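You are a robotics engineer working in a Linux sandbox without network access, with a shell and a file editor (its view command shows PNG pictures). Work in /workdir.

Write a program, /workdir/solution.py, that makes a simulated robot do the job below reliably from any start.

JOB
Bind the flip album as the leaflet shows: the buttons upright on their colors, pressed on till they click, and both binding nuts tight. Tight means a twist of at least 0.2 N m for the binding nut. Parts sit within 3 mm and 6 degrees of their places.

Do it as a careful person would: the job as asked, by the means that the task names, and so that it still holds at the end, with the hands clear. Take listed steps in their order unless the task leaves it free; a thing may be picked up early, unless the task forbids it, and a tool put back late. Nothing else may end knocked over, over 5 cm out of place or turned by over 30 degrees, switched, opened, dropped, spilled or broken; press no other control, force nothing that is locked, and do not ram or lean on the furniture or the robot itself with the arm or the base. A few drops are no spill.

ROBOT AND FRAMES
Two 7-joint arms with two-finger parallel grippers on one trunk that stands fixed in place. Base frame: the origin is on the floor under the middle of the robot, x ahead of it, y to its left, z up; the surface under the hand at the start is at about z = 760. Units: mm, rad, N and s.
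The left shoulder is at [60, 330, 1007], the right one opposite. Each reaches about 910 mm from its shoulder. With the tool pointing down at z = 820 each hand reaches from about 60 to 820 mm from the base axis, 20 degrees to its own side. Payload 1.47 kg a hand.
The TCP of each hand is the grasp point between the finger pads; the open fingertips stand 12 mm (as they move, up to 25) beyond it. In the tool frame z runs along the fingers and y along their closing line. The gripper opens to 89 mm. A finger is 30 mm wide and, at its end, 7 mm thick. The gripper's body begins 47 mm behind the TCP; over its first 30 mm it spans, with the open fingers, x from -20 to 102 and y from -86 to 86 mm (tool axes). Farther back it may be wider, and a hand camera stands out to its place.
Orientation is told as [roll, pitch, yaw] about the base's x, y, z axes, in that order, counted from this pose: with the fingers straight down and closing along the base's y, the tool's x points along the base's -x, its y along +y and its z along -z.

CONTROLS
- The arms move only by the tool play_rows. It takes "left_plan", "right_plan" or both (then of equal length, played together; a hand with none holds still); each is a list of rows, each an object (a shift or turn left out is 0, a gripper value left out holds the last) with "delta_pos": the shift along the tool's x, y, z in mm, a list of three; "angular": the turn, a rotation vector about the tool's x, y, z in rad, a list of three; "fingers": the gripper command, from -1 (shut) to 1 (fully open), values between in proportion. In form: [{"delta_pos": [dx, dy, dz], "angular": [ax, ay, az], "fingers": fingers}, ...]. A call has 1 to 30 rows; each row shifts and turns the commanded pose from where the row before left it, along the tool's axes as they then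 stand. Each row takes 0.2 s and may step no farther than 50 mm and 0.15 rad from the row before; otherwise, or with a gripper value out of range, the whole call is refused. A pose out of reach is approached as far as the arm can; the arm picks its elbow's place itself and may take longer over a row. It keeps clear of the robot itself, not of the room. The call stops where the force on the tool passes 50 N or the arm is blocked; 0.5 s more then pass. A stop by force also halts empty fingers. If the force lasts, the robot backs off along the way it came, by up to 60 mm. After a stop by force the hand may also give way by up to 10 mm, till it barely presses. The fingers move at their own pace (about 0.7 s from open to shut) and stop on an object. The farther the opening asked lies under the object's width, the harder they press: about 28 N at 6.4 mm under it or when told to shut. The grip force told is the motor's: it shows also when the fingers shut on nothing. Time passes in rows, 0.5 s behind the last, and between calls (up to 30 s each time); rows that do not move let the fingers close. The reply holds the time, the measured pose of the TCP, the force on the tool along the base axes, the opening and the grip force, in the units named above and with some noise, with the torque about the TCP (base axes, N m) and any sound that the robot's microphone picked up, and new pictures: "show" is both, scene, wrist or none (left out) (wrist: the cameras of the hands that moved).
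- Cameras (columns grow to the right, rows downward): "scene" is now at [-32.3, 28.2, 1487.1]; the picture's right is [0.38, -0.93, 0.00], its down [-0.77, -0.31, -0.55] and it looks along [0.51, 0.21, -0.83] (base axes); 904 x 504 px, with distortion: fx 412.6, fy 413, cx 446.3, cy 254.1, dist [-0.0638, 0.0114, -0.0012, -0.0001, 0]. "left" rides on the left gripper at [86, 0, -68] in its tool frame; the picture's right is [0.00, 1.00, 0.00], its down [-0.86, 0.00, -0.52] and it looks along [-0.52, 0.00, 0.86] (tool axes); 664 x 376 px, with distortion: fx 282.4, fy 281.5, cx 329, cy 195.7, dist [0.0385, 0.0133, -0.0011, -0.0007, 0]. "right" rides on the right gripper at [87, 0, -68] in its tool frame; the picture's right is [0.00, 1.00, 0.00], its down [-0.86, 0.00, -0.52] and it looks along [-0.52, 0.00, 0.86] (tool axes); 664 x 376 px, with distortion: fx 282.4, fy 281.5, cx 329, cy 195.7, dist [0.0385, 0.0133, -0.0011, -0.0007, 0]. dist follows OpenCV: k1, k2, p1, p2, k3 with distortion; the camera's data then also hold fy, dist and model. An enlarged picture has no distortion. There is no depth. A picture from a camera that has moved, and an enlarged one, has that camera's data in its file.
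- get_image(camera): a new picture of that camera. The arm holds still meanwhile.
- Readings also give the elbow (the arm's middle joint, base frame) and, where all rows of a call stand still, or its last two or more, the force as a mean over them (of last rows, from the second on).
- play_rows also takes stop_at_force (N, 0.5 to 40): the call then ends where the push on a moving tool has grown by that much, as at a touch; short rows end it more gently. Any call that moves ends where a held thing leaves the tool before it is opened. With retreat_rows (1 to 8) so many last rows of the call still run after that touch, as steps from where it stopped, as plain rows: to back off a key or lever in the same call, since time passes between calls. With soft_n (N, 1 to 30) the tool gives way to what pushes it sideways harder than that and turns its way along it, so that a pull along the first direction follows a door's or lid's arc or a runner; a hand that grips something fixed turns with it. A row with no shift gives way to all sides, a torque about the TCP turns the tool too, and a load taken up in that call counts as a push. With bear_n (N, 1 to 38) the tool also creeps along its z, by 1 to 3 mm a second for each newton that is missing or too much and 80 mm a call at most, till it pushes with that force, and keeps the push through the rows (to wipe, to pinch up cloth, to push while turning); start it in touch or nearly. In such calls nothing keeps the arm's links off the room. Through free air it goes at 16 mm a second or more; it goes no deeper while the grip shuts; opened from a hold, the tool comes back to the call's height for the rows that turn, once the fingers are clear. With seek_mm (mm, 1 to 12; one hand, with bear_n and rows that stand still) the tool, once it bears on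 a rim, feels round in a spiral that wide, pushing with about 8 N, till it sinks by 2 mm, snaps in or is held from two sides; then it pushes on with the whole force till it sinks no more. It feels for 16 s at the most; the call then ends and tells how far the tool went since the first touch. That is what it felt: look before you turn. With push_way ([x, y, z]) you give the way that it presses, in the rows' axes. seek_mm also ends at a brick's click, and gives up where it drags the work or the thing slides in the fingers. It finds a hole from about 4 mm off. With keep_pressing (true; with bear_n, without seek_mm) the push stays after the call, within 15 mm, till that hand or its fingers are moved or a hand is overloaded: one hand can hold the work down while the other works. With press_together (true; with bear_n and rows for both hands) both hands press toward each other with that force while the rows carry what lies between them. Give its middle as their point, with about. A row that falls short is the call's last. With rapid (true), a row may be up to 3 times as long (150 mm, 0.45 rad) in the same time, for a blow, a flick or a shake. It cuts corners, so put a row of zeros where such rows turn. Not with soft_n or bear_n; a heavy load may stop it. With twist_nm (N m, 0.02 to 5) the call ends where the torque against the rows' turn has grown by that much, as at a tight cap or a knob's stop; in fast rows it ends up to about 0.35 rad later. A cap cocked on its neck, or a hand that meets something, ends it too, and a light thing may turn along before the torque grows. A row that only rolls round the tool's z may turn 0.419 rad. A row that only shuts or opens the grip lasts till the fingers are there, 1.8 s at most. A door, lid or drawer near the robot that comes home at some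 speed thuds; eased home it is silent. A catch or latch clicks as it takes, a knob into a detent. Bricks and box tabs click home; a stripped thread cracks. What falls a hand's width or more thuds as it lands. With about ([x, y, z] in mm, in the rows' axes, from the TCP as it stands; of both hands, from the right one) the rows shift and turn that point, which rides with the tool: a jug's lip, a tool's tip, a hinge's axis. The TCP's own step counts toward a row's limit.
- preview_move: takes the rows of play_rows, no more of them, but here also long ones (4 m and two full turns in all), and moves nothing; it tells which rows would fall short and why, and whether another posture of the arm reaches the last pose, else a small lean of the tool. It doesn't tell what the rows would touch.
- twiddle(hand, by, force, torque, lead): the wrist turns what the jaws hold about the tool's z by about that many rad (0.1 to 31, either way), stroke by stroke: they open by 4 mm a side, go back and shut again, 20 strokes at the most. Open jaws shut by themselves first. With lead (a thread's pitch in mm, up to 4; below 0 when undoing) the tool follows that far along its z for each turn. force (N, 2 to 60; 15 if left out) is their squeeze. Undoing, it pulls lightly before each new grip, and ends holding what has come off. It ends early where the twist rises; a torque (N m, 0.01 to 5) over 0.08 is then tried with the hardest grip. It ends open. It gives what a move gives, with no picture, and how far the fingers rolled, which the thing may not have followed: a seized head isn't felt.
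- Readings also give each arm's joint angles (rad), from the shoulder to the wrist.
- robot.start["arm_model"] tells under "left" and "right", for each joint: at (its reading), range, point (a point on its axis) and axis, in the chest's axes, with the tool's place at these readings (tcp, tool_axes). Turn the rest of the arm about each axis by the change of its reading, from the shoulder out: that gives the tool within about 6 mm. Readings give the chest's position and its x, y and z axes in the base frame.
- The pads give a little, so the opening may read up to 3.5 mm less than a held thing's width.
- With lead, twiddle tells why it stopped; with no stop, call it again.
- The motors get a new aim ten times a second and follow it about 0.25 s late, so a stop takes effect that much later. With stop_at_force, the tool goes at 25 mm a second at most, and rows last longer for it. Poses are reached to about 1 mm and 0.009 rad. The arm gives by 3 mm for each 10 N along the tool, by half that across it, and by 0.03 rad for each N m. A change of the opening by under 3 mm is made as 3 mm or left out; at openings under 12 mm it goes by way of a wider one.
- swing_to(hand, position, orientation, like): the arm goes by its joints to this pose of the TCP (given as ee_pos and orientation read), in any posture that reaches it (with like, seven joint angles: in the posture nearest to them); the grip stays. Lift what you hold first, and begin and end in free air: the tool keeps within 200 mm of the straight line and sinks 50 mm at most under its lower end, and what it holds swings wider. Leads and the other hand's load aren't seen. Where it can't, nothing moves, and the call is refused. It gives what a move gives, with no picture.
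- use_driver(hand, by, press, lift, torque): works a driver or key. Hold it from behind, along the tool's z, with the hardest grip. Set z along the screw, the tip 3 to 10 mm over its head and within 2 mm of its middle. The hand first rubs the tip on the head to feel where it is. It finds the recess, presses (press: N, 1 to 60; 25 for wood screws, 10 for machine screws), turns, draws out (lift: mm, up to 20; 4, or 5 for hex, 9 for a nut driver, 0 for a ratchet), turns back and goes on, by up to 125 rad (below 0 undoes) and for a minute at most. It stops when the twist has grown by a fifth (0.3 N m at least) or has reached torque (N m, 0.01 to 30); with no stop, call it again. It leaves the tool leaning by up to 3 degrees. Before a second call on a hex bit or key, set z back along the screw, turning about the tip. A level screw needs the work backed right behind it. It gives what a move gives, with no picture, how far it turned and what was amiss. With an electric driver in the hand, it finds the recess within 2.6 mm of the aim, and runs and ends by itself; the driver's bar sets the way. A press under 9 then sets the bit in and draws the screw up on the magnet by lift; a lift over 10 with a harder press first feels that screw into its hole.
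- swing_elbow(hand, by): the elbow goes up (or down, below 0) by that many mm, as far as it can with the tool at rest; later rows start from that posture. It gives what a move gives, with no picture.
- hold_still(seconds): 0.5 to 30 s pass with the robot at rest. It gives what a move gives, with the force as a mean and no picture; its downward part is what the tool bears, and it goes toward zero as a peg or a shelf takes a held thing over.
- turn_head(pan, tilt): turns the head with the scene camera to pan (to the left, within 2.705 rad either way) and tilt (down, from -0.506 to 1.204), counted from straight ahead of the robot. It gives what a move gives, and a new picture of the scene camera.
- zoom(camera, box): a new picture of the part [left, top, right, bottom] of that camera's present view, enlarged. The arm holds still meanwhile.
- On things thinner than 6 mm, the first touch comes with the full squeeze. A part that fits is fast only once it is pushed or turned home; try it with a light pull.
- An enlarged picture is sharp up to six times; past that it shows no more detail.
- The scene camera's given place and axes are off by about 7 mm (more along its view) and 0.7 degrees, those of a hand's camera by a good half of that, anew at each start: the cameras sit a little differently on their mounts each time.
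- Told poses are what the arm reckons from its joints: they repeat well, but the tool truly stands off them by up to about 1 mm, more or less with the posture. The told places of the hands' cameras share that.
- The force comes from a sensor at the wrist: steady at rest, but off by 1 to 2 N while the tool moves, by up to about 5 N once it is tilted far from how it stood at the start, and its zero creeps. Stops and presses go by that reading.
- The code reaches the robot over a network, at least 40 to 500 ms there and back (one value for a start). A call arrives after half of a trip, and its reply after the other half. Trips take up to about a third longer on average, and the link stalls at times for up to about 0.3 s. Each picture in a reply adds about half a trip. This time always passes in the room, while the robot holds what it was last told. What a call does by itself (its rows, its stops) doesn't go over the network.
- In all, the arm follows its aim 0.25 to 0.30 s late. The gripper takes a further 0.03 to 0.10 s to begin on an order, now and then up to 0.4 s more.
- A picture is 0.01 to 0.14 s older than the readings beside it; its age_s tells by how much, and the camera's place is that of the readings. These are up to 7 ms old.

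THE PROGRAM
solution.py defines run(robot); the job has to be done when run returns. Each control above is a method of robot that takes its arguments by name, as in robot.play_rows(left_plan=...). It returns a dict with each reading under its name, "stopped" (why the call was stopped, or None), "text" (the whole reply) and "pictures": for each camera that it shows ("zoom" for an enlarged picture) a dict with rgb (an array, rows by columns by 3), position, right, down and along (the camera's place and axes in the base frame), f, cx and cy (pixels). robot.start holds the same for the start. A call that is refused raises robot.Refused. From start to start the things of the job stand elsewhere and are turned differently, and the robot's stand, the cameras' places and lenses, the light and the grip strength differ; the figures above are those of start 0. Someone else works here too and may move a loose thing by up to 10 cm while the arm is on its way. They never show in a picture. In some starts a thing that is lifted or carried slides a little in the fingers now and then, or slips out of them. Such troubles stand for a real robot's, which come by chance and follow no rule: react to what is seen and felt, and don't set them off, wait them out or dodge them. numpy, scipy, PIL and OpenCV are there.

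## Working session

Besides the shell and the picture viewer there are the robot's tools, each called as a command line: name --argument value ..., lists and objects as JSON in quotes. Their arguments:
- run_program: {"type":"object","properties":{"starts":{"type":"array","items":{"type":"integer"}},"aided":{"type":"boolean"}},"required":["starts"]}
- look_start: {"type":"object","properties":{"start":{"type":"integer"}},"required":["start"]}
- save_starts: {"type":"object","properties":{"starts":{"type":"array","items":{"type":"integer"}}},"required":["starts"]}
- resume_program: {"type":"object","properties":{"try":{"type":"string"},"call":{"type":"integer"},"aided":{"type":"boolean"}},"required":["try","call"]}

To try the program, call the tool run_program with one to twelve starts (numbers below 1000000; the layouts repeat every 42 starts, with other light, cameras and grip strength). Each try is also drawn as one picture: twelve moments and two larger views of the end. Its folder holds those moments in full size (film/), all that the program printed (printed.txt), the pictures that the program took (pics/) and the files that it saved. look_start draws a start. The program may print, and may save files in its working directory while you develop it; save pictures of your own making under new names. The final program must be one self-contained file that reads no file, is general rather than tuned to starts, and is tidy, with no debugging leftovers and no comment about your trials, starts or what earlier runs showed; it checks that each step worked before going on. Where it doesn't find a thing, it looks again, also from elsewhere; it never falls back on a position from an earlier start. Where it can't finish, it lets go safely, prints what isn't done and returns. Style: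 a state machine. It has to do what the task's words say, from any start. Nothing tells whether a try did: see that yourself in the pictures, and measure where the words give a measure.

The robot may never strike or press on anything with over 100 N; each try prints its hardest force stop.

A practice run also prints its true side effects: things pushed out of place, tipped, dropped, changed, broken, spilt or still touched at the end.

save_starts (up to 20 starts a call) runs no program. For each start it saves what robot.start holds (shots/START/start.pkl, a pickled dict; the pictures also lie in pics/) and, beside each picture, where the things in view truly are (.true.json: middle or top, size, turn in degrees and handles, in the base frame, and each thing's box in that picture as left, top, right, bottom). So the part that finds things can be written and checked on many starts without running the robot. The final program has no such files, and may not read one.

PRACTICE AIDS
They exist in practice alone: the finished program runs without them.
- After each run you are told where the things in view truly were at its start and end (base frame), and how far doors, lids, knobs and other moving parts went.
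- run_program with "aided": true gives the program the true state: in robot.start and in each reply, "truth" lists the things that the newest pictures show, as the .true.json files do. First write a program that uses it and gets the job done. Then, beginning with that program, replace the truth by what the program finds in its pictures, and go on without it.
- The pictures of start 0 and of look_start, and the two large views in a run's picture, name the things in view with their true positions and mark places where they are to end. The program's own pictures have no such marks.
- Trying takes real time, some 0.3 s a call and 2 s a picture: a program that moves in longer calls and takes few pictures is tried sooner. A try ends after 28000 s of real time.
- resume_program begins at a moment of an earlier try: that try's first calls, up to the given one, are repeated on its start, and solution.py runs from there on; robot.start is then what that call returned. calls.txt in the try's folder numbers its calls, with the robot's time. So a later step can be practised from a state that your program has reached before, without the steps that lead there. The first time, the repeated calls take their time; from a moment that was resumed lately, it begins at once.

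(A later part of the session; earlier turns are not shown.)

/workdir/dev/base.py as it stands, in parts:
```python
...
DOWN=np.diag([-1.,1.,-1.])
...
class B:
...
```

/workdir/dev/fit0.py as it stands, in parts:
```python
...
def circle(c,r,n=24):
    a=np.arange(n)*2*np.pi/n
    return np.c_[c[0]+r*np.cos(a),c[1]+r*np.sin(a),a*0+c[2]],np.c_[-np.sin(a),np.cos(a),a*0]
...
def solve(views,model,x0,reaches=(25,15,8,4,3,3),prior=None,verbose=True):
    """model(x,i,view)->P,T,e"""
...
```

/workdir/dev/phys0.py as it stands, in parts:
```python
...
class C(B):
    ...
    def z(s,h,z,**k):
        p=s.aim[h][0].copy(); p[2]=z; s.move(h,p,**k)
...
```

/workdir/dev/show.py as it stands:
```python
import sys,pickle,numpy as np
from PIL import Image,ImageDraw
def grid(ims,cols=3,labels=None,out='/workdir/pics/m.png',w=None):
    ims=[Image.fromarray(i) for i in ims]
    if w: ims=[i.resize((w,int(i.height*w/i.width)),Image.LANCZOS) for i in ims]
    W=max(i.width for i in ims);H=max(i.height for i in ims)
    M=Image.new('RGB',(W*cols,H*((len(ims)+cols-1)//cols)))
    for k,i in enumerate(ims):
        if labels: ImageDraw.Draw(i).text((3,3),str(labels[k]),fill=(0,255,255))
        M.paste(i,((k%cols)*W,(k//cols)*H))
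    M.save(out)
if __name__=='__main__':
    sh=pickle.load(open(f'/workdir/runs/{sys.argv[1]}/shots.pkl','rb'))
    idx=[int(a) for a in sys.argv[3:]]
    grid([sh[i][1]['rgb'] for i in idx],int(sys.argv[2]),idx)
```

```bash
cd /workdir; python3 - <<'EOF'
import pickle,sys
sys.path.insert(0,'dev')
from show import grid
from fit0 import *
ims=[];lab=[]
for s,idx in((1,[8,9,10]),(2,[19,20,21]),(6,[8,9,10])):
    sh=pickle.load(open(f'runs/008_start{s}/shots.pkl','rb'))
    for i in idx:
        h,p,l=sh[i]; ims.append((255*(p['rgb']/255.)**0.6).astype(np.uint8)); lab.append(f'{s}:{i} {l[h+"_gripper_width"]}')
sh=pickle.load(open('runs/007_start0/shots.pkl','rb')); print(len(sh),[a[0] for a in sh])
for i in (2,3,4): 
    if i<len(sh): ims.append(cv2.resize(sh[i][1]['rgb'],(664,376))); lab.append(i)
grid(ims,3,lab)
for s in range(0,20,2):
    st=pickle.load(open(f'shots/{s}/start.pkl','rb'))
    o=[]
    for h in('left','right'):
        R=Rot.from_euler('xyz',st[h+'_orientation']).as_matrix()@DOWN; p=st['pictures'][h]
        o+=[R.T@(p['position']-st[h+'_ee_pos']),R.T@p['along']]
    print(*o)
EOF
cat dev/t5.py | head -40
```

```text
7 ['left', 'left', 'scene', 'right', 'right', 'right', 'right']
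[ 86.901   0.326 -67.2  ] [-0.518 -0.     0.856] [ 86.336   0.128 -67.927] [-0.518 -0.001  0.855]
[ 86.3  -0.1 -67.3] [-0.518  0.     0.855] [ 86.6    -0.073 -67.8  ] [-0.518  0.002  0.855]
[ 86.999  -0.246 -67.201] [-0.519  0.001  0.855] [ 86.636   0.2   -67.827] [-0.519 -0.001  0.855]
[ 86.166   0.262 -67.072] [-0.518 -0.001  0.856] [ 86.6    -0.231 -68.   ] [-0.518 -0.     0.855]
[ 86.899  -0.674 -66.9  ] [-0.516  0.001  0.857] [ 86.7   0.1 -68. ] [-0.516  0.     0.856]
[ 86.335   0.172 -67.327] [-0.518  0.     0.856] [ 86.4    -0.137 -68.3  ] [-0.518  0.001  0.856]
[ 86.166  -0.3   -66.872] [-0.515  0.001  0.857] [ 86.5   0.1 -68. ] [-0.516 -0.     0.856]
[ 86.9     0.026 -67.   ] [-0.518 -0.     0.856] [ 86.599  -0.135 -67.702] [-0.518 -0.001  0.856]
[ 86.034  -0.1   -67.128] [-0.517  0.001  0.856] [ 86.6  -0.3 -68. ] [-0.517  0.001  0.856]
[ 86.1   0.5 -67. ] [-0.516 -0.001  0.856] [ 86.464  -0.136 -67.873] [-0.516 -0.001  0.857]
from fit0 import *
from show import grid
sh=pickle.load(open('/workdir/runs/006_start0/shots.pkl','rb'))
s4=pickle.load(open('/workdir/runs/004_start0/shots.pkl','rb'))
e=np.load('e0.npy')
def tri(obs):
    A=np.zeros((3,3));b=np.zeros(3)
    for v,(u,w) in obs:
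        R,c=v.cam(e); d=R@np.array([(u-v.p['cx'])/v.p['f'],(w-v.p['cy'])/v.p['f'],1]); d/=np.linalg.norm(d); M=np.eye(3)-np.outer(d,d); A+=M; b+=M@c
    return np.linalg.solve(A,b)
print('nut top',tri([(V(sh[13]),(116,62)),(V(sh[15]),(244,314)),(V(sh[21]),(498,241))]))
print('front nut',tri([(V(sh[45]),(273,165)),(V(sh[47]),(302,140))]))
def vert(v,c,h=20,res=0.06):
    R,cam=v.cam(e); u=np.array(c)-cam; u[2]=0; u/=np.linalg.norm(u); w=np.array([-u[1],u[0],0])
    a=np.arange(h,-h,-res); P=np.array(c)+a[:,None,None]*np.array([0,0,1.])+a[None,:,None]*w; uv=v.proj(P,e).astype(np.float32)
    im=cv2.remap(v.rgb,uv[...,0],uv[...,1],cv2.INTER_CUBIC); return im
ims=[gridded(V(sh[13]),e,[537,250,786],16,16,0.07,2),gridded(V(sh[45]),e,[353,288,780],16,16,0.07,2),gridded(V(sh[47]),e,[353,288,780],16,16,0.07,2),gridded(V(sh[25]),e,[583.6,306,776],16,16,0.07,2),
gridded(V(sh[49]),e,[394.8,210.1,778],16,16,0.07,2,1.5),gridded(V(sh[51]),e,[394.8,210.1,778],16,16,0.07,2,1.5),gridded(V(sh[15]),e,[394.8,150.1,778],16,16,0.07,2),gridded(V(sh[37]),e,[552,-6,776],16,16,0.07,2,2)]
grid(ims,4)
```

View /workdir/pics/m.png

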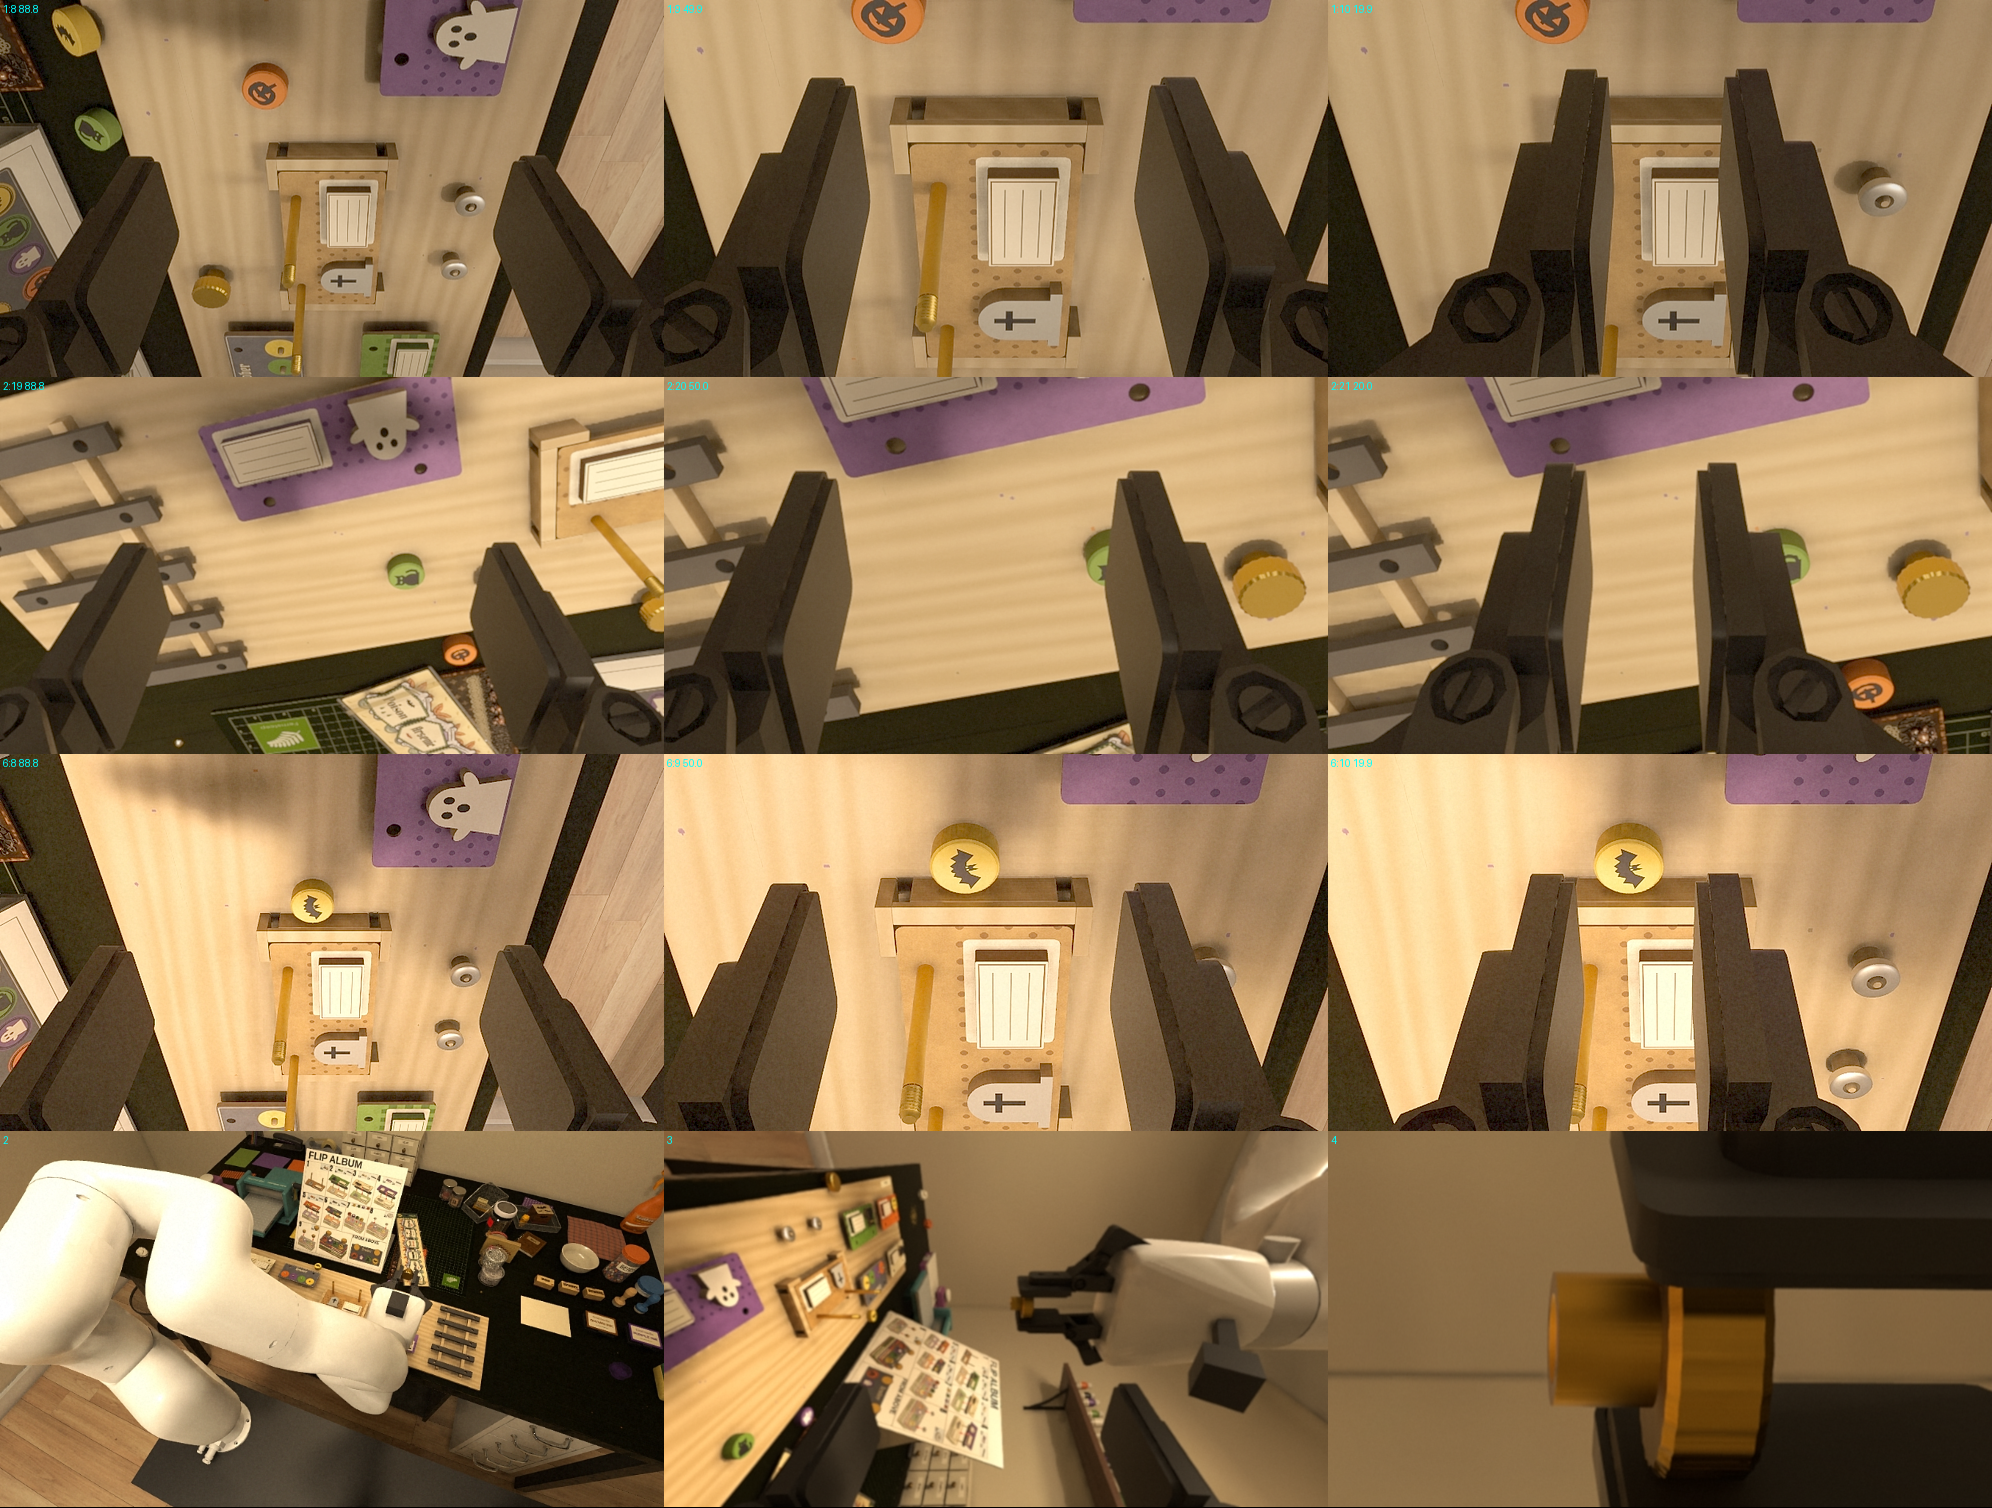

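```bash
mkdir -p /workdir/src; cd /workdir; cat > src/10_geometry.py <<'EOF'
# ---------------------------------------------------------------- poses (4 x 4, mm and rad)

def pose(place=(0, 0, 0), turn=(0, 0, 0)):
    """The pose with that origin, turned by that rotation vector."""
    T = np.eye(4)
    T[:3, :3] = cv2.Rodrigues(np.array(turn, float))[0]
    T[:3, 3] = place
    return T


def level(x, y, z, yaw=0.0):
    return pose((x, y, z), (0, 0, yaw))


def shifted(T, by):
    return pose(by) @ T


def moved(T, points):
    return np.asarray(points, float) @ T[:3, :3].T + T[:3, 3]


def turn_of(T):
    return Rotation.from_matrix(T[:3, :3]).as_rotvec()


def yaw_of(T):
    """The turn about the vertical that is left once the lean of a z-up pose is taken out."""
    return np.arctan2(T[1, 0] - T[0, 1], T[0, 0] + T[1, 1])


def lean_of(T):
    """The level rotation vector that tips the vertical onto the pose's z."""
    return turn_of(T @ pose(turn=(0, 0, -yaw_of(T))))


def tilt_of(T):
    return np.arccos(np.clip(T[2, 2], -1, 1))


def wrapped(angle):
    return (angle + np.pi) % (2 * np.pi) - np.pi


def apart(A, B):
    """The level distance between two poses."""
    return np.hypot(*(A[:2, 3] - B[:2, 3]))


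EOF
cat > src/20_view.py <<'EOF'
# ---------------------------------------------------------------- pictures and edge fitting

def told_camera(picture):
    u, _, v = np.linalg.svd(np.array([picture['right'], picture['down'], picture['along']]).T)
    T = pose(picture['position'])
    T[:3, :3] = u @ v
    return T


class View:
    """A picture, free of distortion, and the pose of the camera that took it."""

    def __init__(self, picture, correction=np.eye(4)):
        self.told = told_camera(picture)
        self.camera = self.told @ correction
        self.f = picture['f']
        self.centre = np.array([picture['cx'], picture['cy']])
        self.rgb = np.ascontiguousarray(picture['rgb'])
        if picture.get('dist') is not None:
            lens = np.array([[self.f, 0, picture['cx']], [0, self.f, picture['cy']], [0, 0, 1]])
            actual = lens.copy()
            actual[1, 1] = picture.get('fy', self.f)
            self.rgb = cv2.undistort(self.rgb, actual, np.array(picture['dist'], float), None, lens)
        self.size = np.array(self.rgb.shape[1::-1])
        self.tone = cv2.GaussianBlur(toned(self.rgb), (0, 0), 1.0)
        self.hidden = np.zeros(self.rgb.shape[:2], np.uint8)

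    def project(self, points):
        d = (np.asarray(points, float) - self.camera[:3, 3]) @ self.camera[:3, :3]
        return d[..., :2] / np.maximum(d[..., 2:], 1.0) * self.f + self.centre

    def shows(self, uv, border=3):
        inside = np.all((uv >= border) & (uv < self.size - 1 - border), axis=-1)
        u, v = np.moveaxis(np.clip(uv, 0, self.size - 1).astype(int), -1, 0)
        return inside & (self.hidden[v, u] == 0)

    def mm_per_pixel(self, point):
        return (point - self.camera[:3, 3]) @ self.camera[:3, 2] / self.f

    def flattened(self, T, half, step):
        """The plane z = 0 of T as seen from above (rows along x, columns along y), and where it shows."""
        xs, ys = (np.arange(-round(h / step), round(h / step) + 1) * step for h in half)
        uv = self.project(moved(T, np.stack(np.broadcast_arrays(xs[:, None], ys[None], 0.0), -1)))
        shrink = step / self.mm_per_pixel(T[:3, 3])
        source = cv2.GaussianBlur(self.rgb, (0, 0), 0.35 * shrink) if shrink > 1.5 else self.rgb
        flat = cv2.remap(source, uv.astype(np.float32), None, cv2.INTER_LINEAR, borderMode=cv2.BORDER_REPLICATE)
        return flat, self.shows(uv)

    def edges(self, points, tangents, reach):
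        """For each model point: the image normal, the offset along it to the best edge, and flags."""
        uv = self.project(points)
        along = self.project(points + 0.01 * tangents) - uv
        along /= np.linalg.norm(along, axis=1, keepdims=True) + 1e-12
        normal = along[:, ::-1] * (1, -1)
        steps = np.arange(-reach - 1.5, reach + 1.6, 0.5)
        line = uv[:, None] + steps[None, :, None] * normal[:, None]
        profile = np.mean([cv2.remap(self.tone, (line + k * along[:, None]).astype(np.float32), None,
                                     cv2.INTER_LINEAR, borderMode=cv2.BORDER_REPLICATE)
                           for k in (-3, -1.5, 0, 1.5, 3)], axis=0)
        slope = np.linalg.norm(profile[:, 2:] - profile[:, :-2], axis=2)
        steps, middle = steps[2:-2], slope[:, 1:-1]
        peak = (middle >= slope[:, :-2]) & (middle >= slope[:, 2:]) & (middle > FAINTEST_EDGE)
        merit = peak * np.sqrt(middle) * np.exp(-(steps / reach) ** 2)
        i, j = np.arange(len(uv)), merit.argmax(1)
        a, b, c = slope[i, j], slope[i, j + 1], slope[i, j + 2]
        offset = steps[j] + np.clip(0.25 * (a - c) / np.minimum(a - 2 * b + c, -1e-6), -0.5, 0.5)
        shown = self.shows(uv)
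        return normal, offset, shown, shown & (merit[i, j] > 0)


def toned(rgb):
    """Brightness on a scale on which edges in shadow count nearly as much as lit ones."""
    return 16 * np.sqrt(rgb.astype(np.float32) + 4)


def refine(views, outline, T, spread, reaches=(2.5, 1.5, 0.8, 0.5, 0.4)):
    """Fits the pose T of an outline to the edges in the views.

    outline(view, eye) gives points and tangents in the thing's frame; spread tells how far T may be off
    (three shifts, three turns); reaches are the search widths in mm. Returns the pose and the share of
    the outline that lies on edges.
    """
    spread = np.array(spread, float)
    nudges = np.eye(6) * (0.05, 0.05, 0.05, 0.001, 0.001, 0.001)
    x = np.zeros(6)
    for reach in (*reaches, reaches[-1]):
        now = T @ pose(x[:3], x[3:])
        rows, gaps, shown_count = [], [], 0
        for view in views:
            points, tangents = outline(view, moved(np.linalg.inv(now), view.camera[:3, 3]))
            pixels = max(2.0, reach / view.mm_per_pixel(now[:3, 3]))
            normal, offset, shown, found = view.edges(moved(now, points), tangents @ now[:3, :3].T, pixels)
            uv = view.project(moved(now, points))
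            slopes = [((view.project(moved(T @ pose(*np.split(x + n, 2)), points)) - uv) * normal).sum(1) / n.max()
                      for n in nudges]
            rows.append(np.array(slopes).T[found])
            gaps.append(offset[found])
            shown_count += shown.sum()
        J, gap = np.vstack(rows), np.concatenate(gaps)
        if len(gap) < 12:
            return T, 0.0
        step, scale = np.zeros(6), max(0.5, pixels / 4)
        for _ in range(6):
            weight = 1 / (scale ** 2 + (gap - J @ step) ** 2)
            step = np.linalg.solve(J.T @ (J * weight[:, None]) + np.diag(spread ** -2),
                                   J.T @ (gap * weight) - x / spread ** 2)
        x += step
    return T @ pose(x[:3], x[3:]), (np.abs(gap - J @ step) < 1.0).sum() / shown_count


def edge_field(flat, shown):
    """Edge directions (as the cosine and sine of the doubled angle), at about equal weight for all edges."""
    tone = cv2.GaussianBlur(toned(flat), (0, 0), 0.7)
    dx, dy = (cv2.Sobel(tone, cv2.CV_32F, *order, scale=1 / 8) for order in ((0, 1), (1, 0)))
    weight = cv2.erode(shown.astype(np.uint8), np.ones((5, 5))) / ((dx * dx + dy * dy).sum(2) + CLEAR_EDGE ** 2)
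    return [cv2.GaussianBlur((c.sum(2) * weight).astype(np.float32), (0, 0), 0.7)
            for c in (dx * dx - dy * dy, 2 * dx * dy)]


def match(field, step, outline, yaws):
    """How well a flat outline fits at each pixel of an edge field, and at which of the yaws it fits best."""
    points, tangents = outline
    half = int(np.hypot(*points[:, :2].T).max() / step) + 2
    best, best_yaw = np.full(field[0].shape, -1, np.float32), np.zeros(field[0].shape, np.float32)
    for yaw in yaws:
        cells = np.round(moved(level(0, 0, 0, yaw), points)[:, :2] / step).astype(int) + half
        angle = 2 * (np.arctan2(tangents[:, 1], tangents[:, 0]) + yaw) + np.pi
        score = 0
        for channel, weights in zip(field, (np.cos(angle), np.sin(angle))):
            kernel = np.zeros((2 * half + 1,) * 2, np.float32)
            np.add.at(kernel, tuple(cells.T), weights / len(points))
            score = score + cv2.filter2D(channel, -1, kernel, borderType=cv2.BORDER_CONSTANT)
        best_yaw[score > best] = yaw
        best = np.maximum(best, score)
    return best, best_yaw


def peaks(score, step, gap, count):
    """The highest places of a map, at least gap mm apart, as (score, x, y, cell) counted from its middle."""
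    score, found = score.copy(), []
    for _ in range(count):
        cell = np.unravel_index(score.argmax(), score.shape)
        found.append((float(score[cell]), *((np.array(cell) - np.array(score.shape) // 2) * step), cell))
        cv2.circle(score, (int(cell[1]), int(cell[0])), int(gap / step), -9.0, -1)
    return found


EOF
cat > src/15_outline.py <<'EOF'
# ---------------------------------------------------------------- outlines (points and tangents)

def joined(*outlines):
    return tuple(np.vstack(group) for group in zip(*outlines))


def line(a, b, pitch=2.0):
    a, b = np.array(a, float), np.array(b, float)
    length = np.linalg.norm(b - a)
    n = max(2, round(length / pitch))
    return a + (np.arange(n)[:, None] + 0.5) / n * (b - a), np.tile((b - a) / length, (n, 1))


def arc(x, y, z, radius, middle=0.0, half=np.pi, pitch=1.0):
    n = max(6, round(2 * half * radius / pitch))
    a = middle + half * (2 * (np.arange(n) + 0.5) / n - 1)
    return (np.c_[x + radius * np.cos(a), y + radius * np.sin(a), np.full(n, z)],
            np.c_[-np.sin(a), np.cos(a), np.zeros(n)])


def box(x, y, z, half_x, half_y, corner=3.0, pitch=2.0):
    return joined(*(side for s in (-1, 1) for side in (
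        line((x + s * half_x, y - half_y + corner, z), (x + s * half_x, y + half_y - corner, z), pitch),
        line((x - half_x + corner, y + s * half_y, z), (x + half_x - corner, y + s * half_y, z), pitch))))


def flanks(eye, x, y, top, bottom, radius):
    """The two lines that bound an upright cylinder as seen from eye."""
    away = np.hypot(eye[0] - x, eye[1] - y)
    toward, half = np.arctan2(eye[1] - y, eye[0] - x), np.arccos(min(1.0, radius / max(away, 1e-6)))
    spots = [(x + radius * np.cos(toward + s * half), y + radius * np.sin(toward + s * half)) for s in (-1, 1)]
    return joined(*(line((*spot, top), (*spot, bottom), 1.0) for spot in spots))


EOF
cat > dev/lib.py <<'EOF'
import sys,pickle,glob,time; sys.path.insert(0,'/workdir/dev')
import numpy as np, cv2
from scipy.spatial.transform import Rotation
from scipy import ndimage
from show import grid
np.set_printoptions(precision=2,suppress=True,linewidth=200)
FAINTEST_EDGE=1.2; CLEAR_EDGE=5.0
for f in sorted(glob.glob('/workdir/src/[0-9]*.py')): exec(compile(open(f).read(),f,'exec'))
def load(run,name='shots'): return pickle.load(open(f'/workdir/runs/{run}/{name}.pkl','rb'))
def draw(view,T,outline,im=None,col=(0,255,255),gam=0.7):
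    im=(255*(view.rgb/255.)**gam).astype(np.uint8) if im is None else im
    P,_=outline(view,moved(np.linalg.inv(T),view.camera[:3,3]))
    for u,v in view.project(moved(T,P)):
        if abs(u)<1e4 and abs(v)<1e4: cv2.circle(im,(int(u*16),int(v*16)),14,col,-1,cv2.LINE_AA,4)
    return im
def desc(T): return f'{T[:3,3]} yaw {np.degrees(yaw_of(T)):.1f} lean {np.degrees(lean_of(T)[:2])}'
EOF
cat > dev/c1.py <<'EOF'
from lib import *
from scipy.optimize import least_squares
t=np.arcsin(0.5175)
MOUNT=pose((86.55,0,-67.5)); MOUNT[:3,:3]=np.array([[0,1,0],[-np.cos(t),0,-np.sin(t)],[-np.sin(t),0,np.cos(t)]]).T
PAGE=joined(box(0,0,0,29,60),box(-9,-28,0,16,26),arc(20,40,0,3.42),arc(20,-40,0,3.42))
res={}
for s in (1,2,4,6):
    sh=load(f'008_start{s}'); off=load(f'008_start{s}','off')
    for h,i0,G in(('left',0,[475,180,780.8]),('right',11,[423,15,776.8])):
        G=np.array(G)+off; vs=[View(sh[i0+k][1]) for k in(1,3,5,7)]
        out=PAGE if h=='right' else joined(box(0,0,0,29,60),box(-9,-28,0,16,26))
        Ts=[];sc=[]
        for v in vs:
            T0=level(*G); fl,ok=v.flattened(T0,(60,90),0.7); b,y=match(edge_field(fl,ok),0.7,out,np.radians([-2,0,2]))
            m,x,yy,c=peaks(b,0.7,5,1)[0]
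            T,q=refine([v],lambda v,e:out,T0@level(x,yy,0,y[c]),(5,5,8,.03,.03,.05)); Ts.append(T); sc.append((round(m,2),round(q,2)))
        def r(x):
            C=pose(x[:3],x[3:6]); W=level(x[6],x[7],G[2],x[8]); o=[]
            for v,T in zip(vs,Ts):
                D=np.linalg.inv(W)@v.told@C@np.linalg.inv(v.told)@T; o+=[D[:3,3],turn_of(D)*(60,60,150)]
            return np.concatenate(o)
        sol=least_squares(r,[0,0,0,0,0,0,G[0],G[1],0]); x=sol.x
        print(s,h,sc,x[:3],x[3:6]*1000,x[6:8]-G[:2],'rms',np.sqrt(np.mean(sol.fun**2)).round(2))
        res[s,h]=pose(x[:3],x[3:6])
pickle.dump(res,open('calib_page.pkl','wb'))
EOF
cd dev; time python3 c1.py
```

```text
1 left [(0.7, np.float64(0.97)), (0.56, np.float64(0.95)), (0.61, np.float64(0.96)), (0.74, np.float64(0.9))] [-1.75  3.9   1.13] [-5.87  0.79 -0.54] [0.25 0.82] rms 0.36
1 right [(0.77, np.float64(0.99)), (0.7, np.float64(0.92)), (0.73, np.float64(0.96)), (0.74, np.float64(0.91))] [-1.34  3.01 -2.21] [ 3.1   6.63 -2.87] [-0.06  0.84] rms 0.3
2 left [(0.73, np.float64(0.95)), (0.57, np.float64(0.96)), (0.67, np.float64(0.97)), (0.73, np.float64(0.91))] [-3.12 -0.42 -1.11] [-4.85  1.5  -9.88] [ 0.56 -0.29] rms 0.43
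2 right [(0.68, np.float64(0.76)), (0.67, np.float64(0.95)), (0.67, np.float64(0.95)), (0.67, np.float64(0.95))] [32.67  1.15 -4.67] [  -3.56 -514.16  855.25] [-54.57 -42.8 ] rms 0.62
4 left [(0.62, np.float64(0.97)), (0.58, np.float64(0.89)), (0.66, np.float64(0.91)), (0.65, np.float64(0.95))] [-2.62 -0.72 -5.31] [  1.77   9.6  -11.06] [-0.37  0.29] rms 0.38
4 right [(0.69, np.float64(1.0)), (0.65, np.float64(0.94)), (0.69, np.float64(0.99)), (0.66, np.float64(0.99))] [-3.5   5.06 -2.65] [ 5.77 -0.17 -2.93] [ 0.11 -0.19] rms 0.11
6 left [(0.45, np.float64(0.85)), (0.47, np.float64(0.97)), (0.57, np.float64(0.84)), (0.51, np.float64(0.92))] [-3.25 -3.46  2.21] [  0.56  36.33 -52.51] [ 1.13 -0.4 ] rms 1.03
6 right [(0.75, np.float64(0.99)), (0.74, np.float64(0.8)), (0.77, np.float64(0.89)), (0.74, np.float64(0.89))] [-5.69 -0.26 -5.02] [ 10.83   7.6  -24.62] [0.04 0.67] rms 0.41
real	0m2.039s
user	0m2.121s
sys	0m0.099s
```

```bash
cd /workdir/dev; cat > c2.py <<'EOF'
from lib import *
from scipy.optimize import least_squares
t=np.arcsin(0.5175)
MOUNT=pose((86.55,0,-67.5)); MOUNT[:3,:3]=np.array([[0,1,0],[-np.cos(t),0,-np.sin(t)],[-np.sin(t),0,np.cos(t)]]).T
def tip(w): return 12+np.sqrt(55**2-(w/2-9)**2)-42.04
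def fingers(w,g):
    z=tip(w); o=[]
    for s in(-1,1):
        y=s*w/2
        o+=[line((g[0],y+s*2.5,z+g[1]),(g[0],y+s*6,z+g[1]),0.5), line((16,y+s*g[2],z-3),(16,y+s*g[2],z-13),0.7),
            line((-11,y,z+g[3]),(11,y,z+g[3]),1.0), line((g[4],y,z-6),(g[4],y,z-32),1.0),
            line((g[5],y+s*g[6],z-g[7]-2),(g[5],y+s*g[6],z-g[7]-11),0.7), line((g[5],y+s*9,z-g[7]),(g[5],y+s*(g[6]-1),z-g[7]),0.5)]
    return joined(*o)
if __name__=='__main__':
    cal=pickle.load(open('calib_page.pkl','rb')); ims=[]
    g=[14,0,6.94,-1.1,-14.6,10,13,11]
    for s,h in((4,'right'),(1,'right'),(1,'left')):
        sh=load(f'008_start{s}'); i0=0 if h=='left' else 11
        for k in(8,9,10):
            v=View(sh[i0+k][1],cal[s,h]); w=sh[i0+k][2][h+'_gripper_width']; tool=v.told@np.linalg.inv(MOUNT)
            if k>8: ims.append(draw(v,tool,lambda v,e:fingers(w,g)))
    grid(ims,2)
EOF
python3 c2.py
```

```text
(no output)
```

View /workdir/pics/m.png

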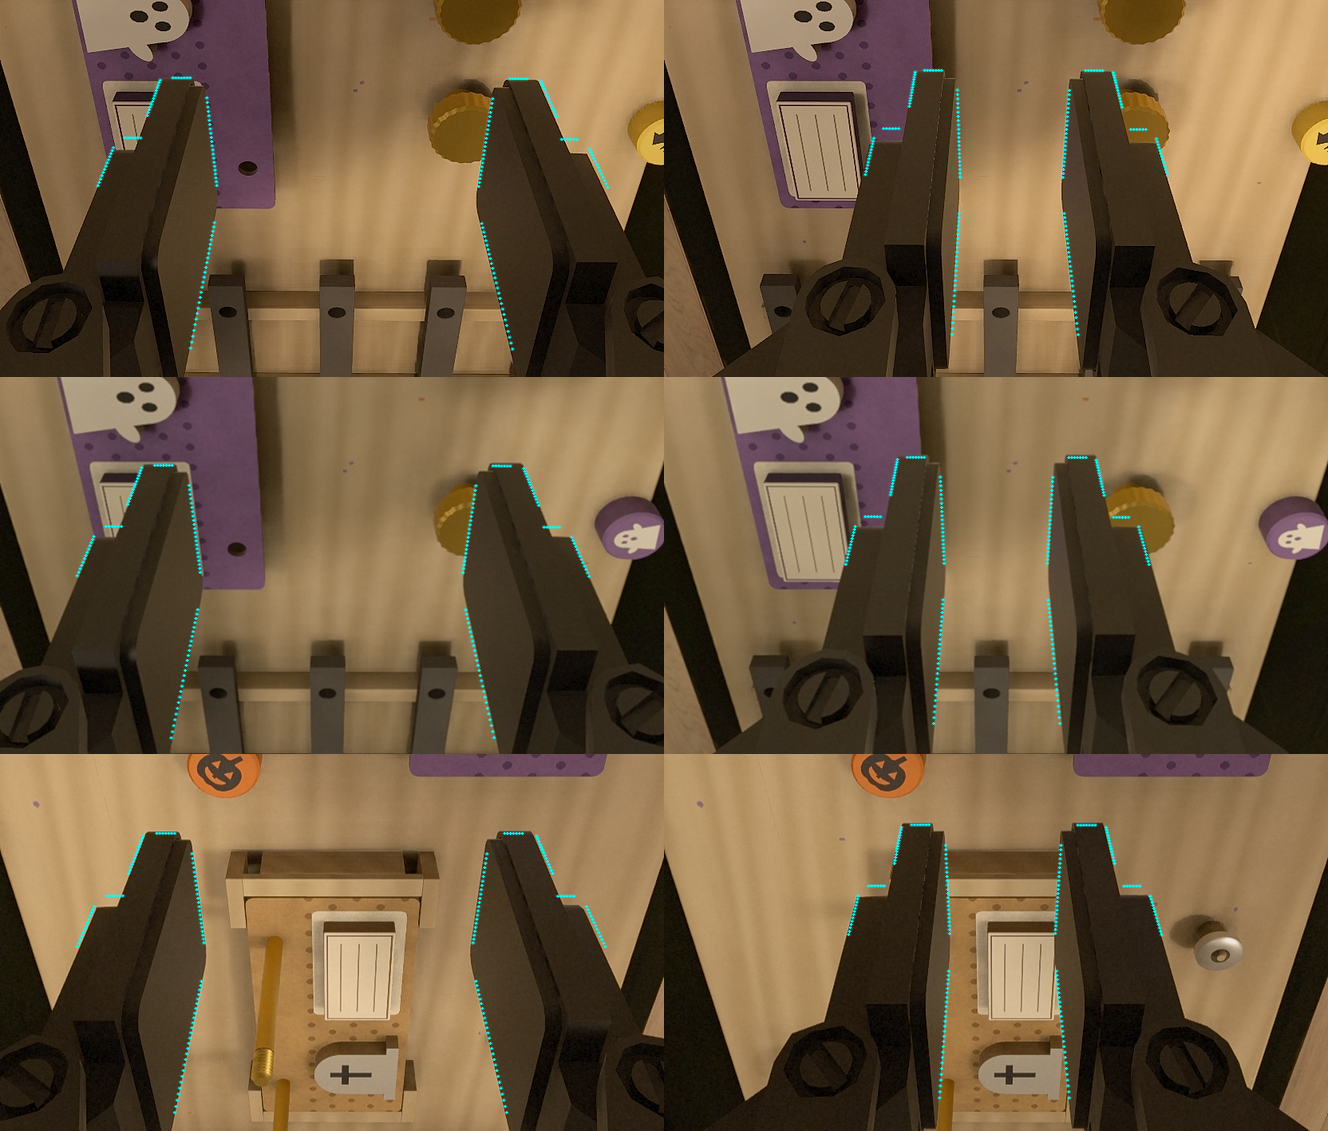

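```bash
cd /workdir/dev; cat > c3.py <<'EOF'
from c2 import *
PAGE=joined(box(0,0,0,29,60),box(-9,-28,0,16,26),arc(20,40,0,3.42),arc(20,-40,0,3.42))
BACK=joined(box(0,0,0,29,60),box(-9,-28,0,16,26))
D=[]; g=np.array([14,0,6.94,-1.1,-14.6,14,11.5,10.,0,0])
def tipg(w,g): return 0
for s in (1,2,4,6):
    sh=load(f'008_start{s}'); off=load(f'008_start{s}','off')
    for h,i0,G in(('left',0,[475,180,780.8]),('right',11,[423,15,776.8])):
        G=np.array(G)+off; vs=[View(sh[i0+k][1]) for k in(1,3,5,7)]; out=PAGE if h=='right' else BACK; Ts=[]
        for v in vs:
            T0=level(*G); fl,ok=v.flattened(T0,(60,90),0.7); b,y=match(edge_field(fl,ok),0.7,out,np.radians([-2,0,2]))
            m,x,yy,c=peaks(b,0.7,5,1)[0]
            Ts.append(refine([v],lambda v,e:out,T0@level(x,yy,0,y[c]),(5,5,8,.03,.03,.05))[0])
        fv=[View(sh[i0+k][1]) for k in(8,9,10)]
        for k,v in zip((8,9,10),fv): v.w=sh[i0+k][2][h+'_gripper_width']
        tool=fv[0].told@np.linalg.inv(MOUNT)
        T,q=refine(fv,lambda v,e:fingers(v.w,g),tool,(4,4,4,.008,.008,.008),(7,6,4,2.5,1.5,.8,.5))
        C=np.linalg.inv(fv[0].told)@tool@np.linalg.inv(T)@fv[0].told
        print(s,h,round(q,2),C[:3,3],turn_of(C)*1000)
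        D.append(dict(G=G,vs=vs,Ts=Ts,fv=fv,x=np.r_[C[:3,3],turn_of(C),G[:2],0],n=(s,h)))
def fp(v,g):
    P,T=fingers(v.w,g); P=P.copy(); P[:,2]+=g[8]*((v.w-20)/69)**2; P[:,1]+=np.sign(P[:,1])*g[9]; return P,T
for reach in(12,5,3,2):
    for d in D:
        d['obs']=[]
        for v in d['fv']:
            v.camera=v.told@pose(d['x'][:3],d['x'][3:6]); tool=v.told@np.linalg.inv(MOUNT); P,T=fp(v,g)
            n,o,sh,f=v.edges(moved(tool,P),T@tool[:3,:3].T,reach); d['obs'].append((v.project(moved(tool,P))+o[:,None]*n,n,f))
    def r(X,parts=False):
        g=X[:10]; o=[];of=[]
        for i,d in enumerate(D):
            x=X[10+9*i:19+9*i]; C=pose(x[:3],x[3:6]); W=level(x[6],x[7],d['G'][2],x[8])
            for v,T in zip(d['vs'],d['Ts']):
                E=np.linalg.inv(W)@v.told@C@np.linalg.inv(v.told)@T; o+=[E[:3,3]*(4,4,3),turn_of(E)*(150,150,300)]
            for v,(q,n,f) in zip(d['fv'],d['obs']):
                v.camera=v.told@C; of.append(((v.project(moved(v.told@np.linalg.inv(MOUNT),fp(v,g)[0]))-q)*n).sum(1)[f])
        if parts: return np.concatenate(o),np.concatenate(of)
        return np.concatenate(o+of+[[(g[0]-14)*3]])
    sol=least_squares(r,np.concatenate([g]+[d['x'] for d in D]),loss='soft_l1',f_scale=0.5,x_scale='jac',max_nfev=6)
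    g=sol.x[:10]
    for i,d in enumerate(D): d['x']=sol.x[10+9*i:19+9*i]
    a,b=r(sol.x,True); print(g,np.median(abs(a)),np.median(abs(b)))
for d in D:
    fv=d['fv']; tool=fv[0].told@np.linalg.inv(MOUNT)
    for v in fv: v.camera=v.told
    T,q=refine(fv,lambda v,e:fp(v,g),tool,(4,4,4,.008,.008,.008),(7,6,4,2.5,1.5,.8,.5))
    C=np.linalg.inv(fv[0].told)@tool@np.linalg.inv(T)@fv[0].told
    print(d['n'],'joint',d['x'][:3],d['x'][3:6]*1000,'fingers',round(q,2),C[:3,3],turn_of(C)*1000)
    print('      ',*[(v.told@C@np.linalg.inv(v.told)@T)[:3,3]-d['G'] for v,T in zip(d['vs'],d['Ts'])])
EOF
time python3 c3.py
```

```text
1 left 0.83 [-1.24  3.48 -0.05] [-10.51  -2.07   1.94]
1 right 0.82 [-0.54  2.38 -1.98] [-4.49  0.54  3.34]
2 left 0.83 [-2.38 -0.46 -2.94] [-4.63 -1.11 -0.8 ]
2 right 0.82 [ 2.59  1.21 -6.67] [1.45 3.03 0.53]
4 left 0.7 [-0.88 -1.82 -5.89] [-5.38 -2.04 -4.6 ]
4 right 0.82 [-3.18  3.84 -2.84] [-2.97 -1.72 -4.35]
6 left 0.83 [ 3.81 -3.31  3.41] [ 0.7  -0.28  1.63]
6 right 0.83 [-3.42 -1.94 -6.38] [-2.05 -6.   -5.38]Traceback (most recent call last):
  File "/workdir/dev/c3.py", line 39, in <module>
    sol=least_squares(r,np.concatenate([g]+[d['x'] for d in D]),loss='soft_l1',f_scale=0.5,x_scale='jac',max_nfev=6)
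    return func(*args, **kwargs)
    result = trf(vector_fun.fun, vector_fun.jac, x0, f0, J0, lb, ub, ftol, xtol,
                 gtol, max_nfev, x_scale, loss_function, tr_solver,
                 tr_options.copy(), verbose, callback=callback_wrapped)
    return trf_no_bounds(
        fun, jac, x0, f0, J0, ftol, xtol, gtol, max_nfev, x_scale,
        loss_function, tr_solver, tr_options, verbose, callback=callback)
    f_new = fun(x_new)
    self._update_fun()
    ~~~~~~~~~~~~~~~~^^
    self.f = self.fun_wrapped(xp_copy(self.x))
             ~~~~~~~~~~~~~~~~^^^^^^^^^^^^^^^^^
    return np.atleast_1d(self.fun(x))
                         ~~~~~~~~^^^
    return self.f(x, *self.args, **self.kwargs)
           ~~~~~~^^^^^^^^^^^^^^^^^^^^^^^^^^^^^^
  File "/workdir/dev/c3.py", line 36, in r
    v.camera=v.told@C; of.append(((v.project(moved(v.told@np.linalg.inv(MOUNT),fp(v,g)[0]))-q)*n).sum(1)[f])
                                   ~~~~~~~~~~~~~~~~~~~~~~~~~~~~~~~~~~~~~~~~~~~~~~~~~~~~~~~~^~
ValueError: operands could not be broadcast together with shapes (188,2) (170,2) 

real	0m2.737s
user	0m2.886s
sys	0m0.160s
```

```bash
cd /workdir/dev; sed -i 's/line((g\[5\],y+s\*9,z-g\[7\]),(g\[5\],y+s\*(g\[6\]-1),z-g\[7\]),0.5)/line((g[5],y+s*8,z-g[7]),(g[5],y+s*10.5,z-g[7]),0.4)/' c2.py; time python3 c3.py | tail -20
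```

```text
[ 14.02   0.02   6.93  -1.11 -14.61  13.67  11.35  10.05  -0.03   0.  ] 1.0713768830850086 0.2942307069481672
[ 14.02   0.02   6.93  -1.11 -14.61  13.67  11.35  10.05  -0.03   0.  ] 1.0713768830850086 0.2665778919936005
[ 14.02   0.02   6.93  -1.11 -14.61  13.67  11.35  10.05  -0.03   0.  ] 1.0713768830850086 0.25406898556428936
[ 14.02   0.02   6.93  -1.11 -14.61  13.67  11.35  10.05  -0.03   0.  ] 1.0713768830850086 0.2458814754928778
(1, 'left') joint [-1.24  3.45 -0.06] [-10.68  -2.07   1.8 ] fingers 0.83 [-1.3   3.64 -0.13] [-8.98 -1.59  1.92]
       [-0.23  0.65  1.35] [0.21 0.87 0.5 ] [0.33 0.73 1.34] [0.56 0.39 1.62]
(1, 'right') joint [-0.53  2.59 -2.07] [-2.49  0.56  3.64] fingers 0.8 [-0.56  2.38 -2.01] [-4.12  0.67  3.27]
       [0.31 0.01 0.25] [-0.1  -0.02  0.28] [ 0.35 -0.06  0.41] [-1.51  1.   -0.34]
(2, 'left') joint [-2.38 -0.39 -2.98] [-3.75 -1.12 -0.82] fingers 0.82 [-2.19 -0.97 -2.79] [-8.78 -2.44 -0.19]
       [-0.24 -0.42  2.  ] [ 0.23 -0.38  0.58] [ 0.07 -0.38  1.12] [ 1.11 -1.13  2.45]
(2, 'right') joint [ 2.59  0.99 -6.64] [-0.44  3.    0.26] fingers 0.81 [ 2.48  1.29 -6.73] [2.28 3.92 0.48]
       [-1.23  0.68  3.58] [0.42 0.09 0.74] [0.42 0.08 0.73] [0.43 0.08 0.72]
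(4, 'left') joint [-0.75 -1.85 -6.06] [-4.49 -1.53 -5.26] fingers 0.72 [-0.82 -2.09 -5.83] [-7.33 -2.57 -4.77]
       [-0.16 -0.32  0.93] [ 0.2   0.68 -0.05] [0.55 1.33 0.07] [-0.3   0.77  1.09]
(4, 'right') joint [-3.18  3.74 -2.84] [-3.79 -1.62 -4.41] fingers 0.83 [-3.15  4.01 -2.9 ] [-1.41 -1.94 -4.37]
       [ 0.35 -0.19  0.46] [-0.2  -0.56  0.35] [ 0.17 -0.77  0.31] [-0.06 -0.29  0.12]
(6, 'left') joint [ 3.85 -3.31  3.38] [ 1.03 -0.71  1.63] fingers 0.83 [ 3.76 -3.43  3.45] [-0.33  0.06  1.39]
       [ 2.2  -0.62 -3.33] [-0.07  0.42 -0.34] [-0.03  2.99 -1.36] [ 0.63 -0.23  1.03]
(6, 'right') joint [-3.43 -1.78 -6.45] [-0.8 -5.8 -5.7] fingers 0.83 [-3.34 -1.22 -6.71] [ 3.98 -6.66 -5.26]
       [-0.37  0.02  1.15] [-0.05  1.46  1.65] [0.03 1.6  2.6 ] [-0.13  0.92  0.98]
real	0m6.636s
user	0m7.230s
sys	0m0.192s
```

```bash
cd /workdir/dev; cat > c4.py <<'EOF'
from c2 import *
PAGE=joined(box(0,0,0,29,60),box(-9,-28,0,16,26),arc(20,40,0,3.42),arc(20,-40,0,3.42))
BACK=joined(box(0,0,0,29,60),box(-9,-28,0,16,26))
ims=[]
for s,h,i0,G,ks in((6,'left',0,[475,180,780.8],(1,5)),(1,'right',11,[423,15,776.8],(7,)),(2,'right',11,[423,15,776.8],(1,)),(6,'right',11,[423,15,776.8],(3,5))):
    sh=load(f'008_start{s}'); G=np.array(G)+load(f'008_start{s}','off'); out=PAGE if h=='right' else BACK
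    for k in ks:
        v=View(sh[i0+k][1]); T0=level(*G); fl,ok=v.flattened(T0,(60,90),0.7); b,y=match(edge_field(fl,ok),0.7,out,np.radians([-2,0,2]))
        m,x,yy,c=peaks(b,0.7,5,1)[0]
        T,q=refine([v],lambda v,e:out,T0@level(x,yy,0,y[c]),(5,5,8,.03,.03,.05)); print(q,desc(T))
        ims.append(draw(v,T,lambda v,e:out))
grid(ims,3)
EOF
python3 c4.py
```

```text
0.8529411764705882 [529.04 175.92 782.18] yaw -0.6 lean [-1.4  -2.23]
0.8361344537815126 [528.78 184.02 784.12] yaw 0.2 lean [-1.42  0.68]
0.9071428571428571 [423.18  16.59 773.16] yaw 0.2 lean [-0.09  0.67]
0.7571428571428571 [423.89 -88.05 774.16] yaw 0.4 lean [0.62 1.  ]
0.8 [477.7   11.23 773.74] yaw -0.2 lean [-0.71  0.14]
0.8928571428571429 [478.15  11.26 774.35] yaw -0.1 lean [-0.55 -1.58]
```

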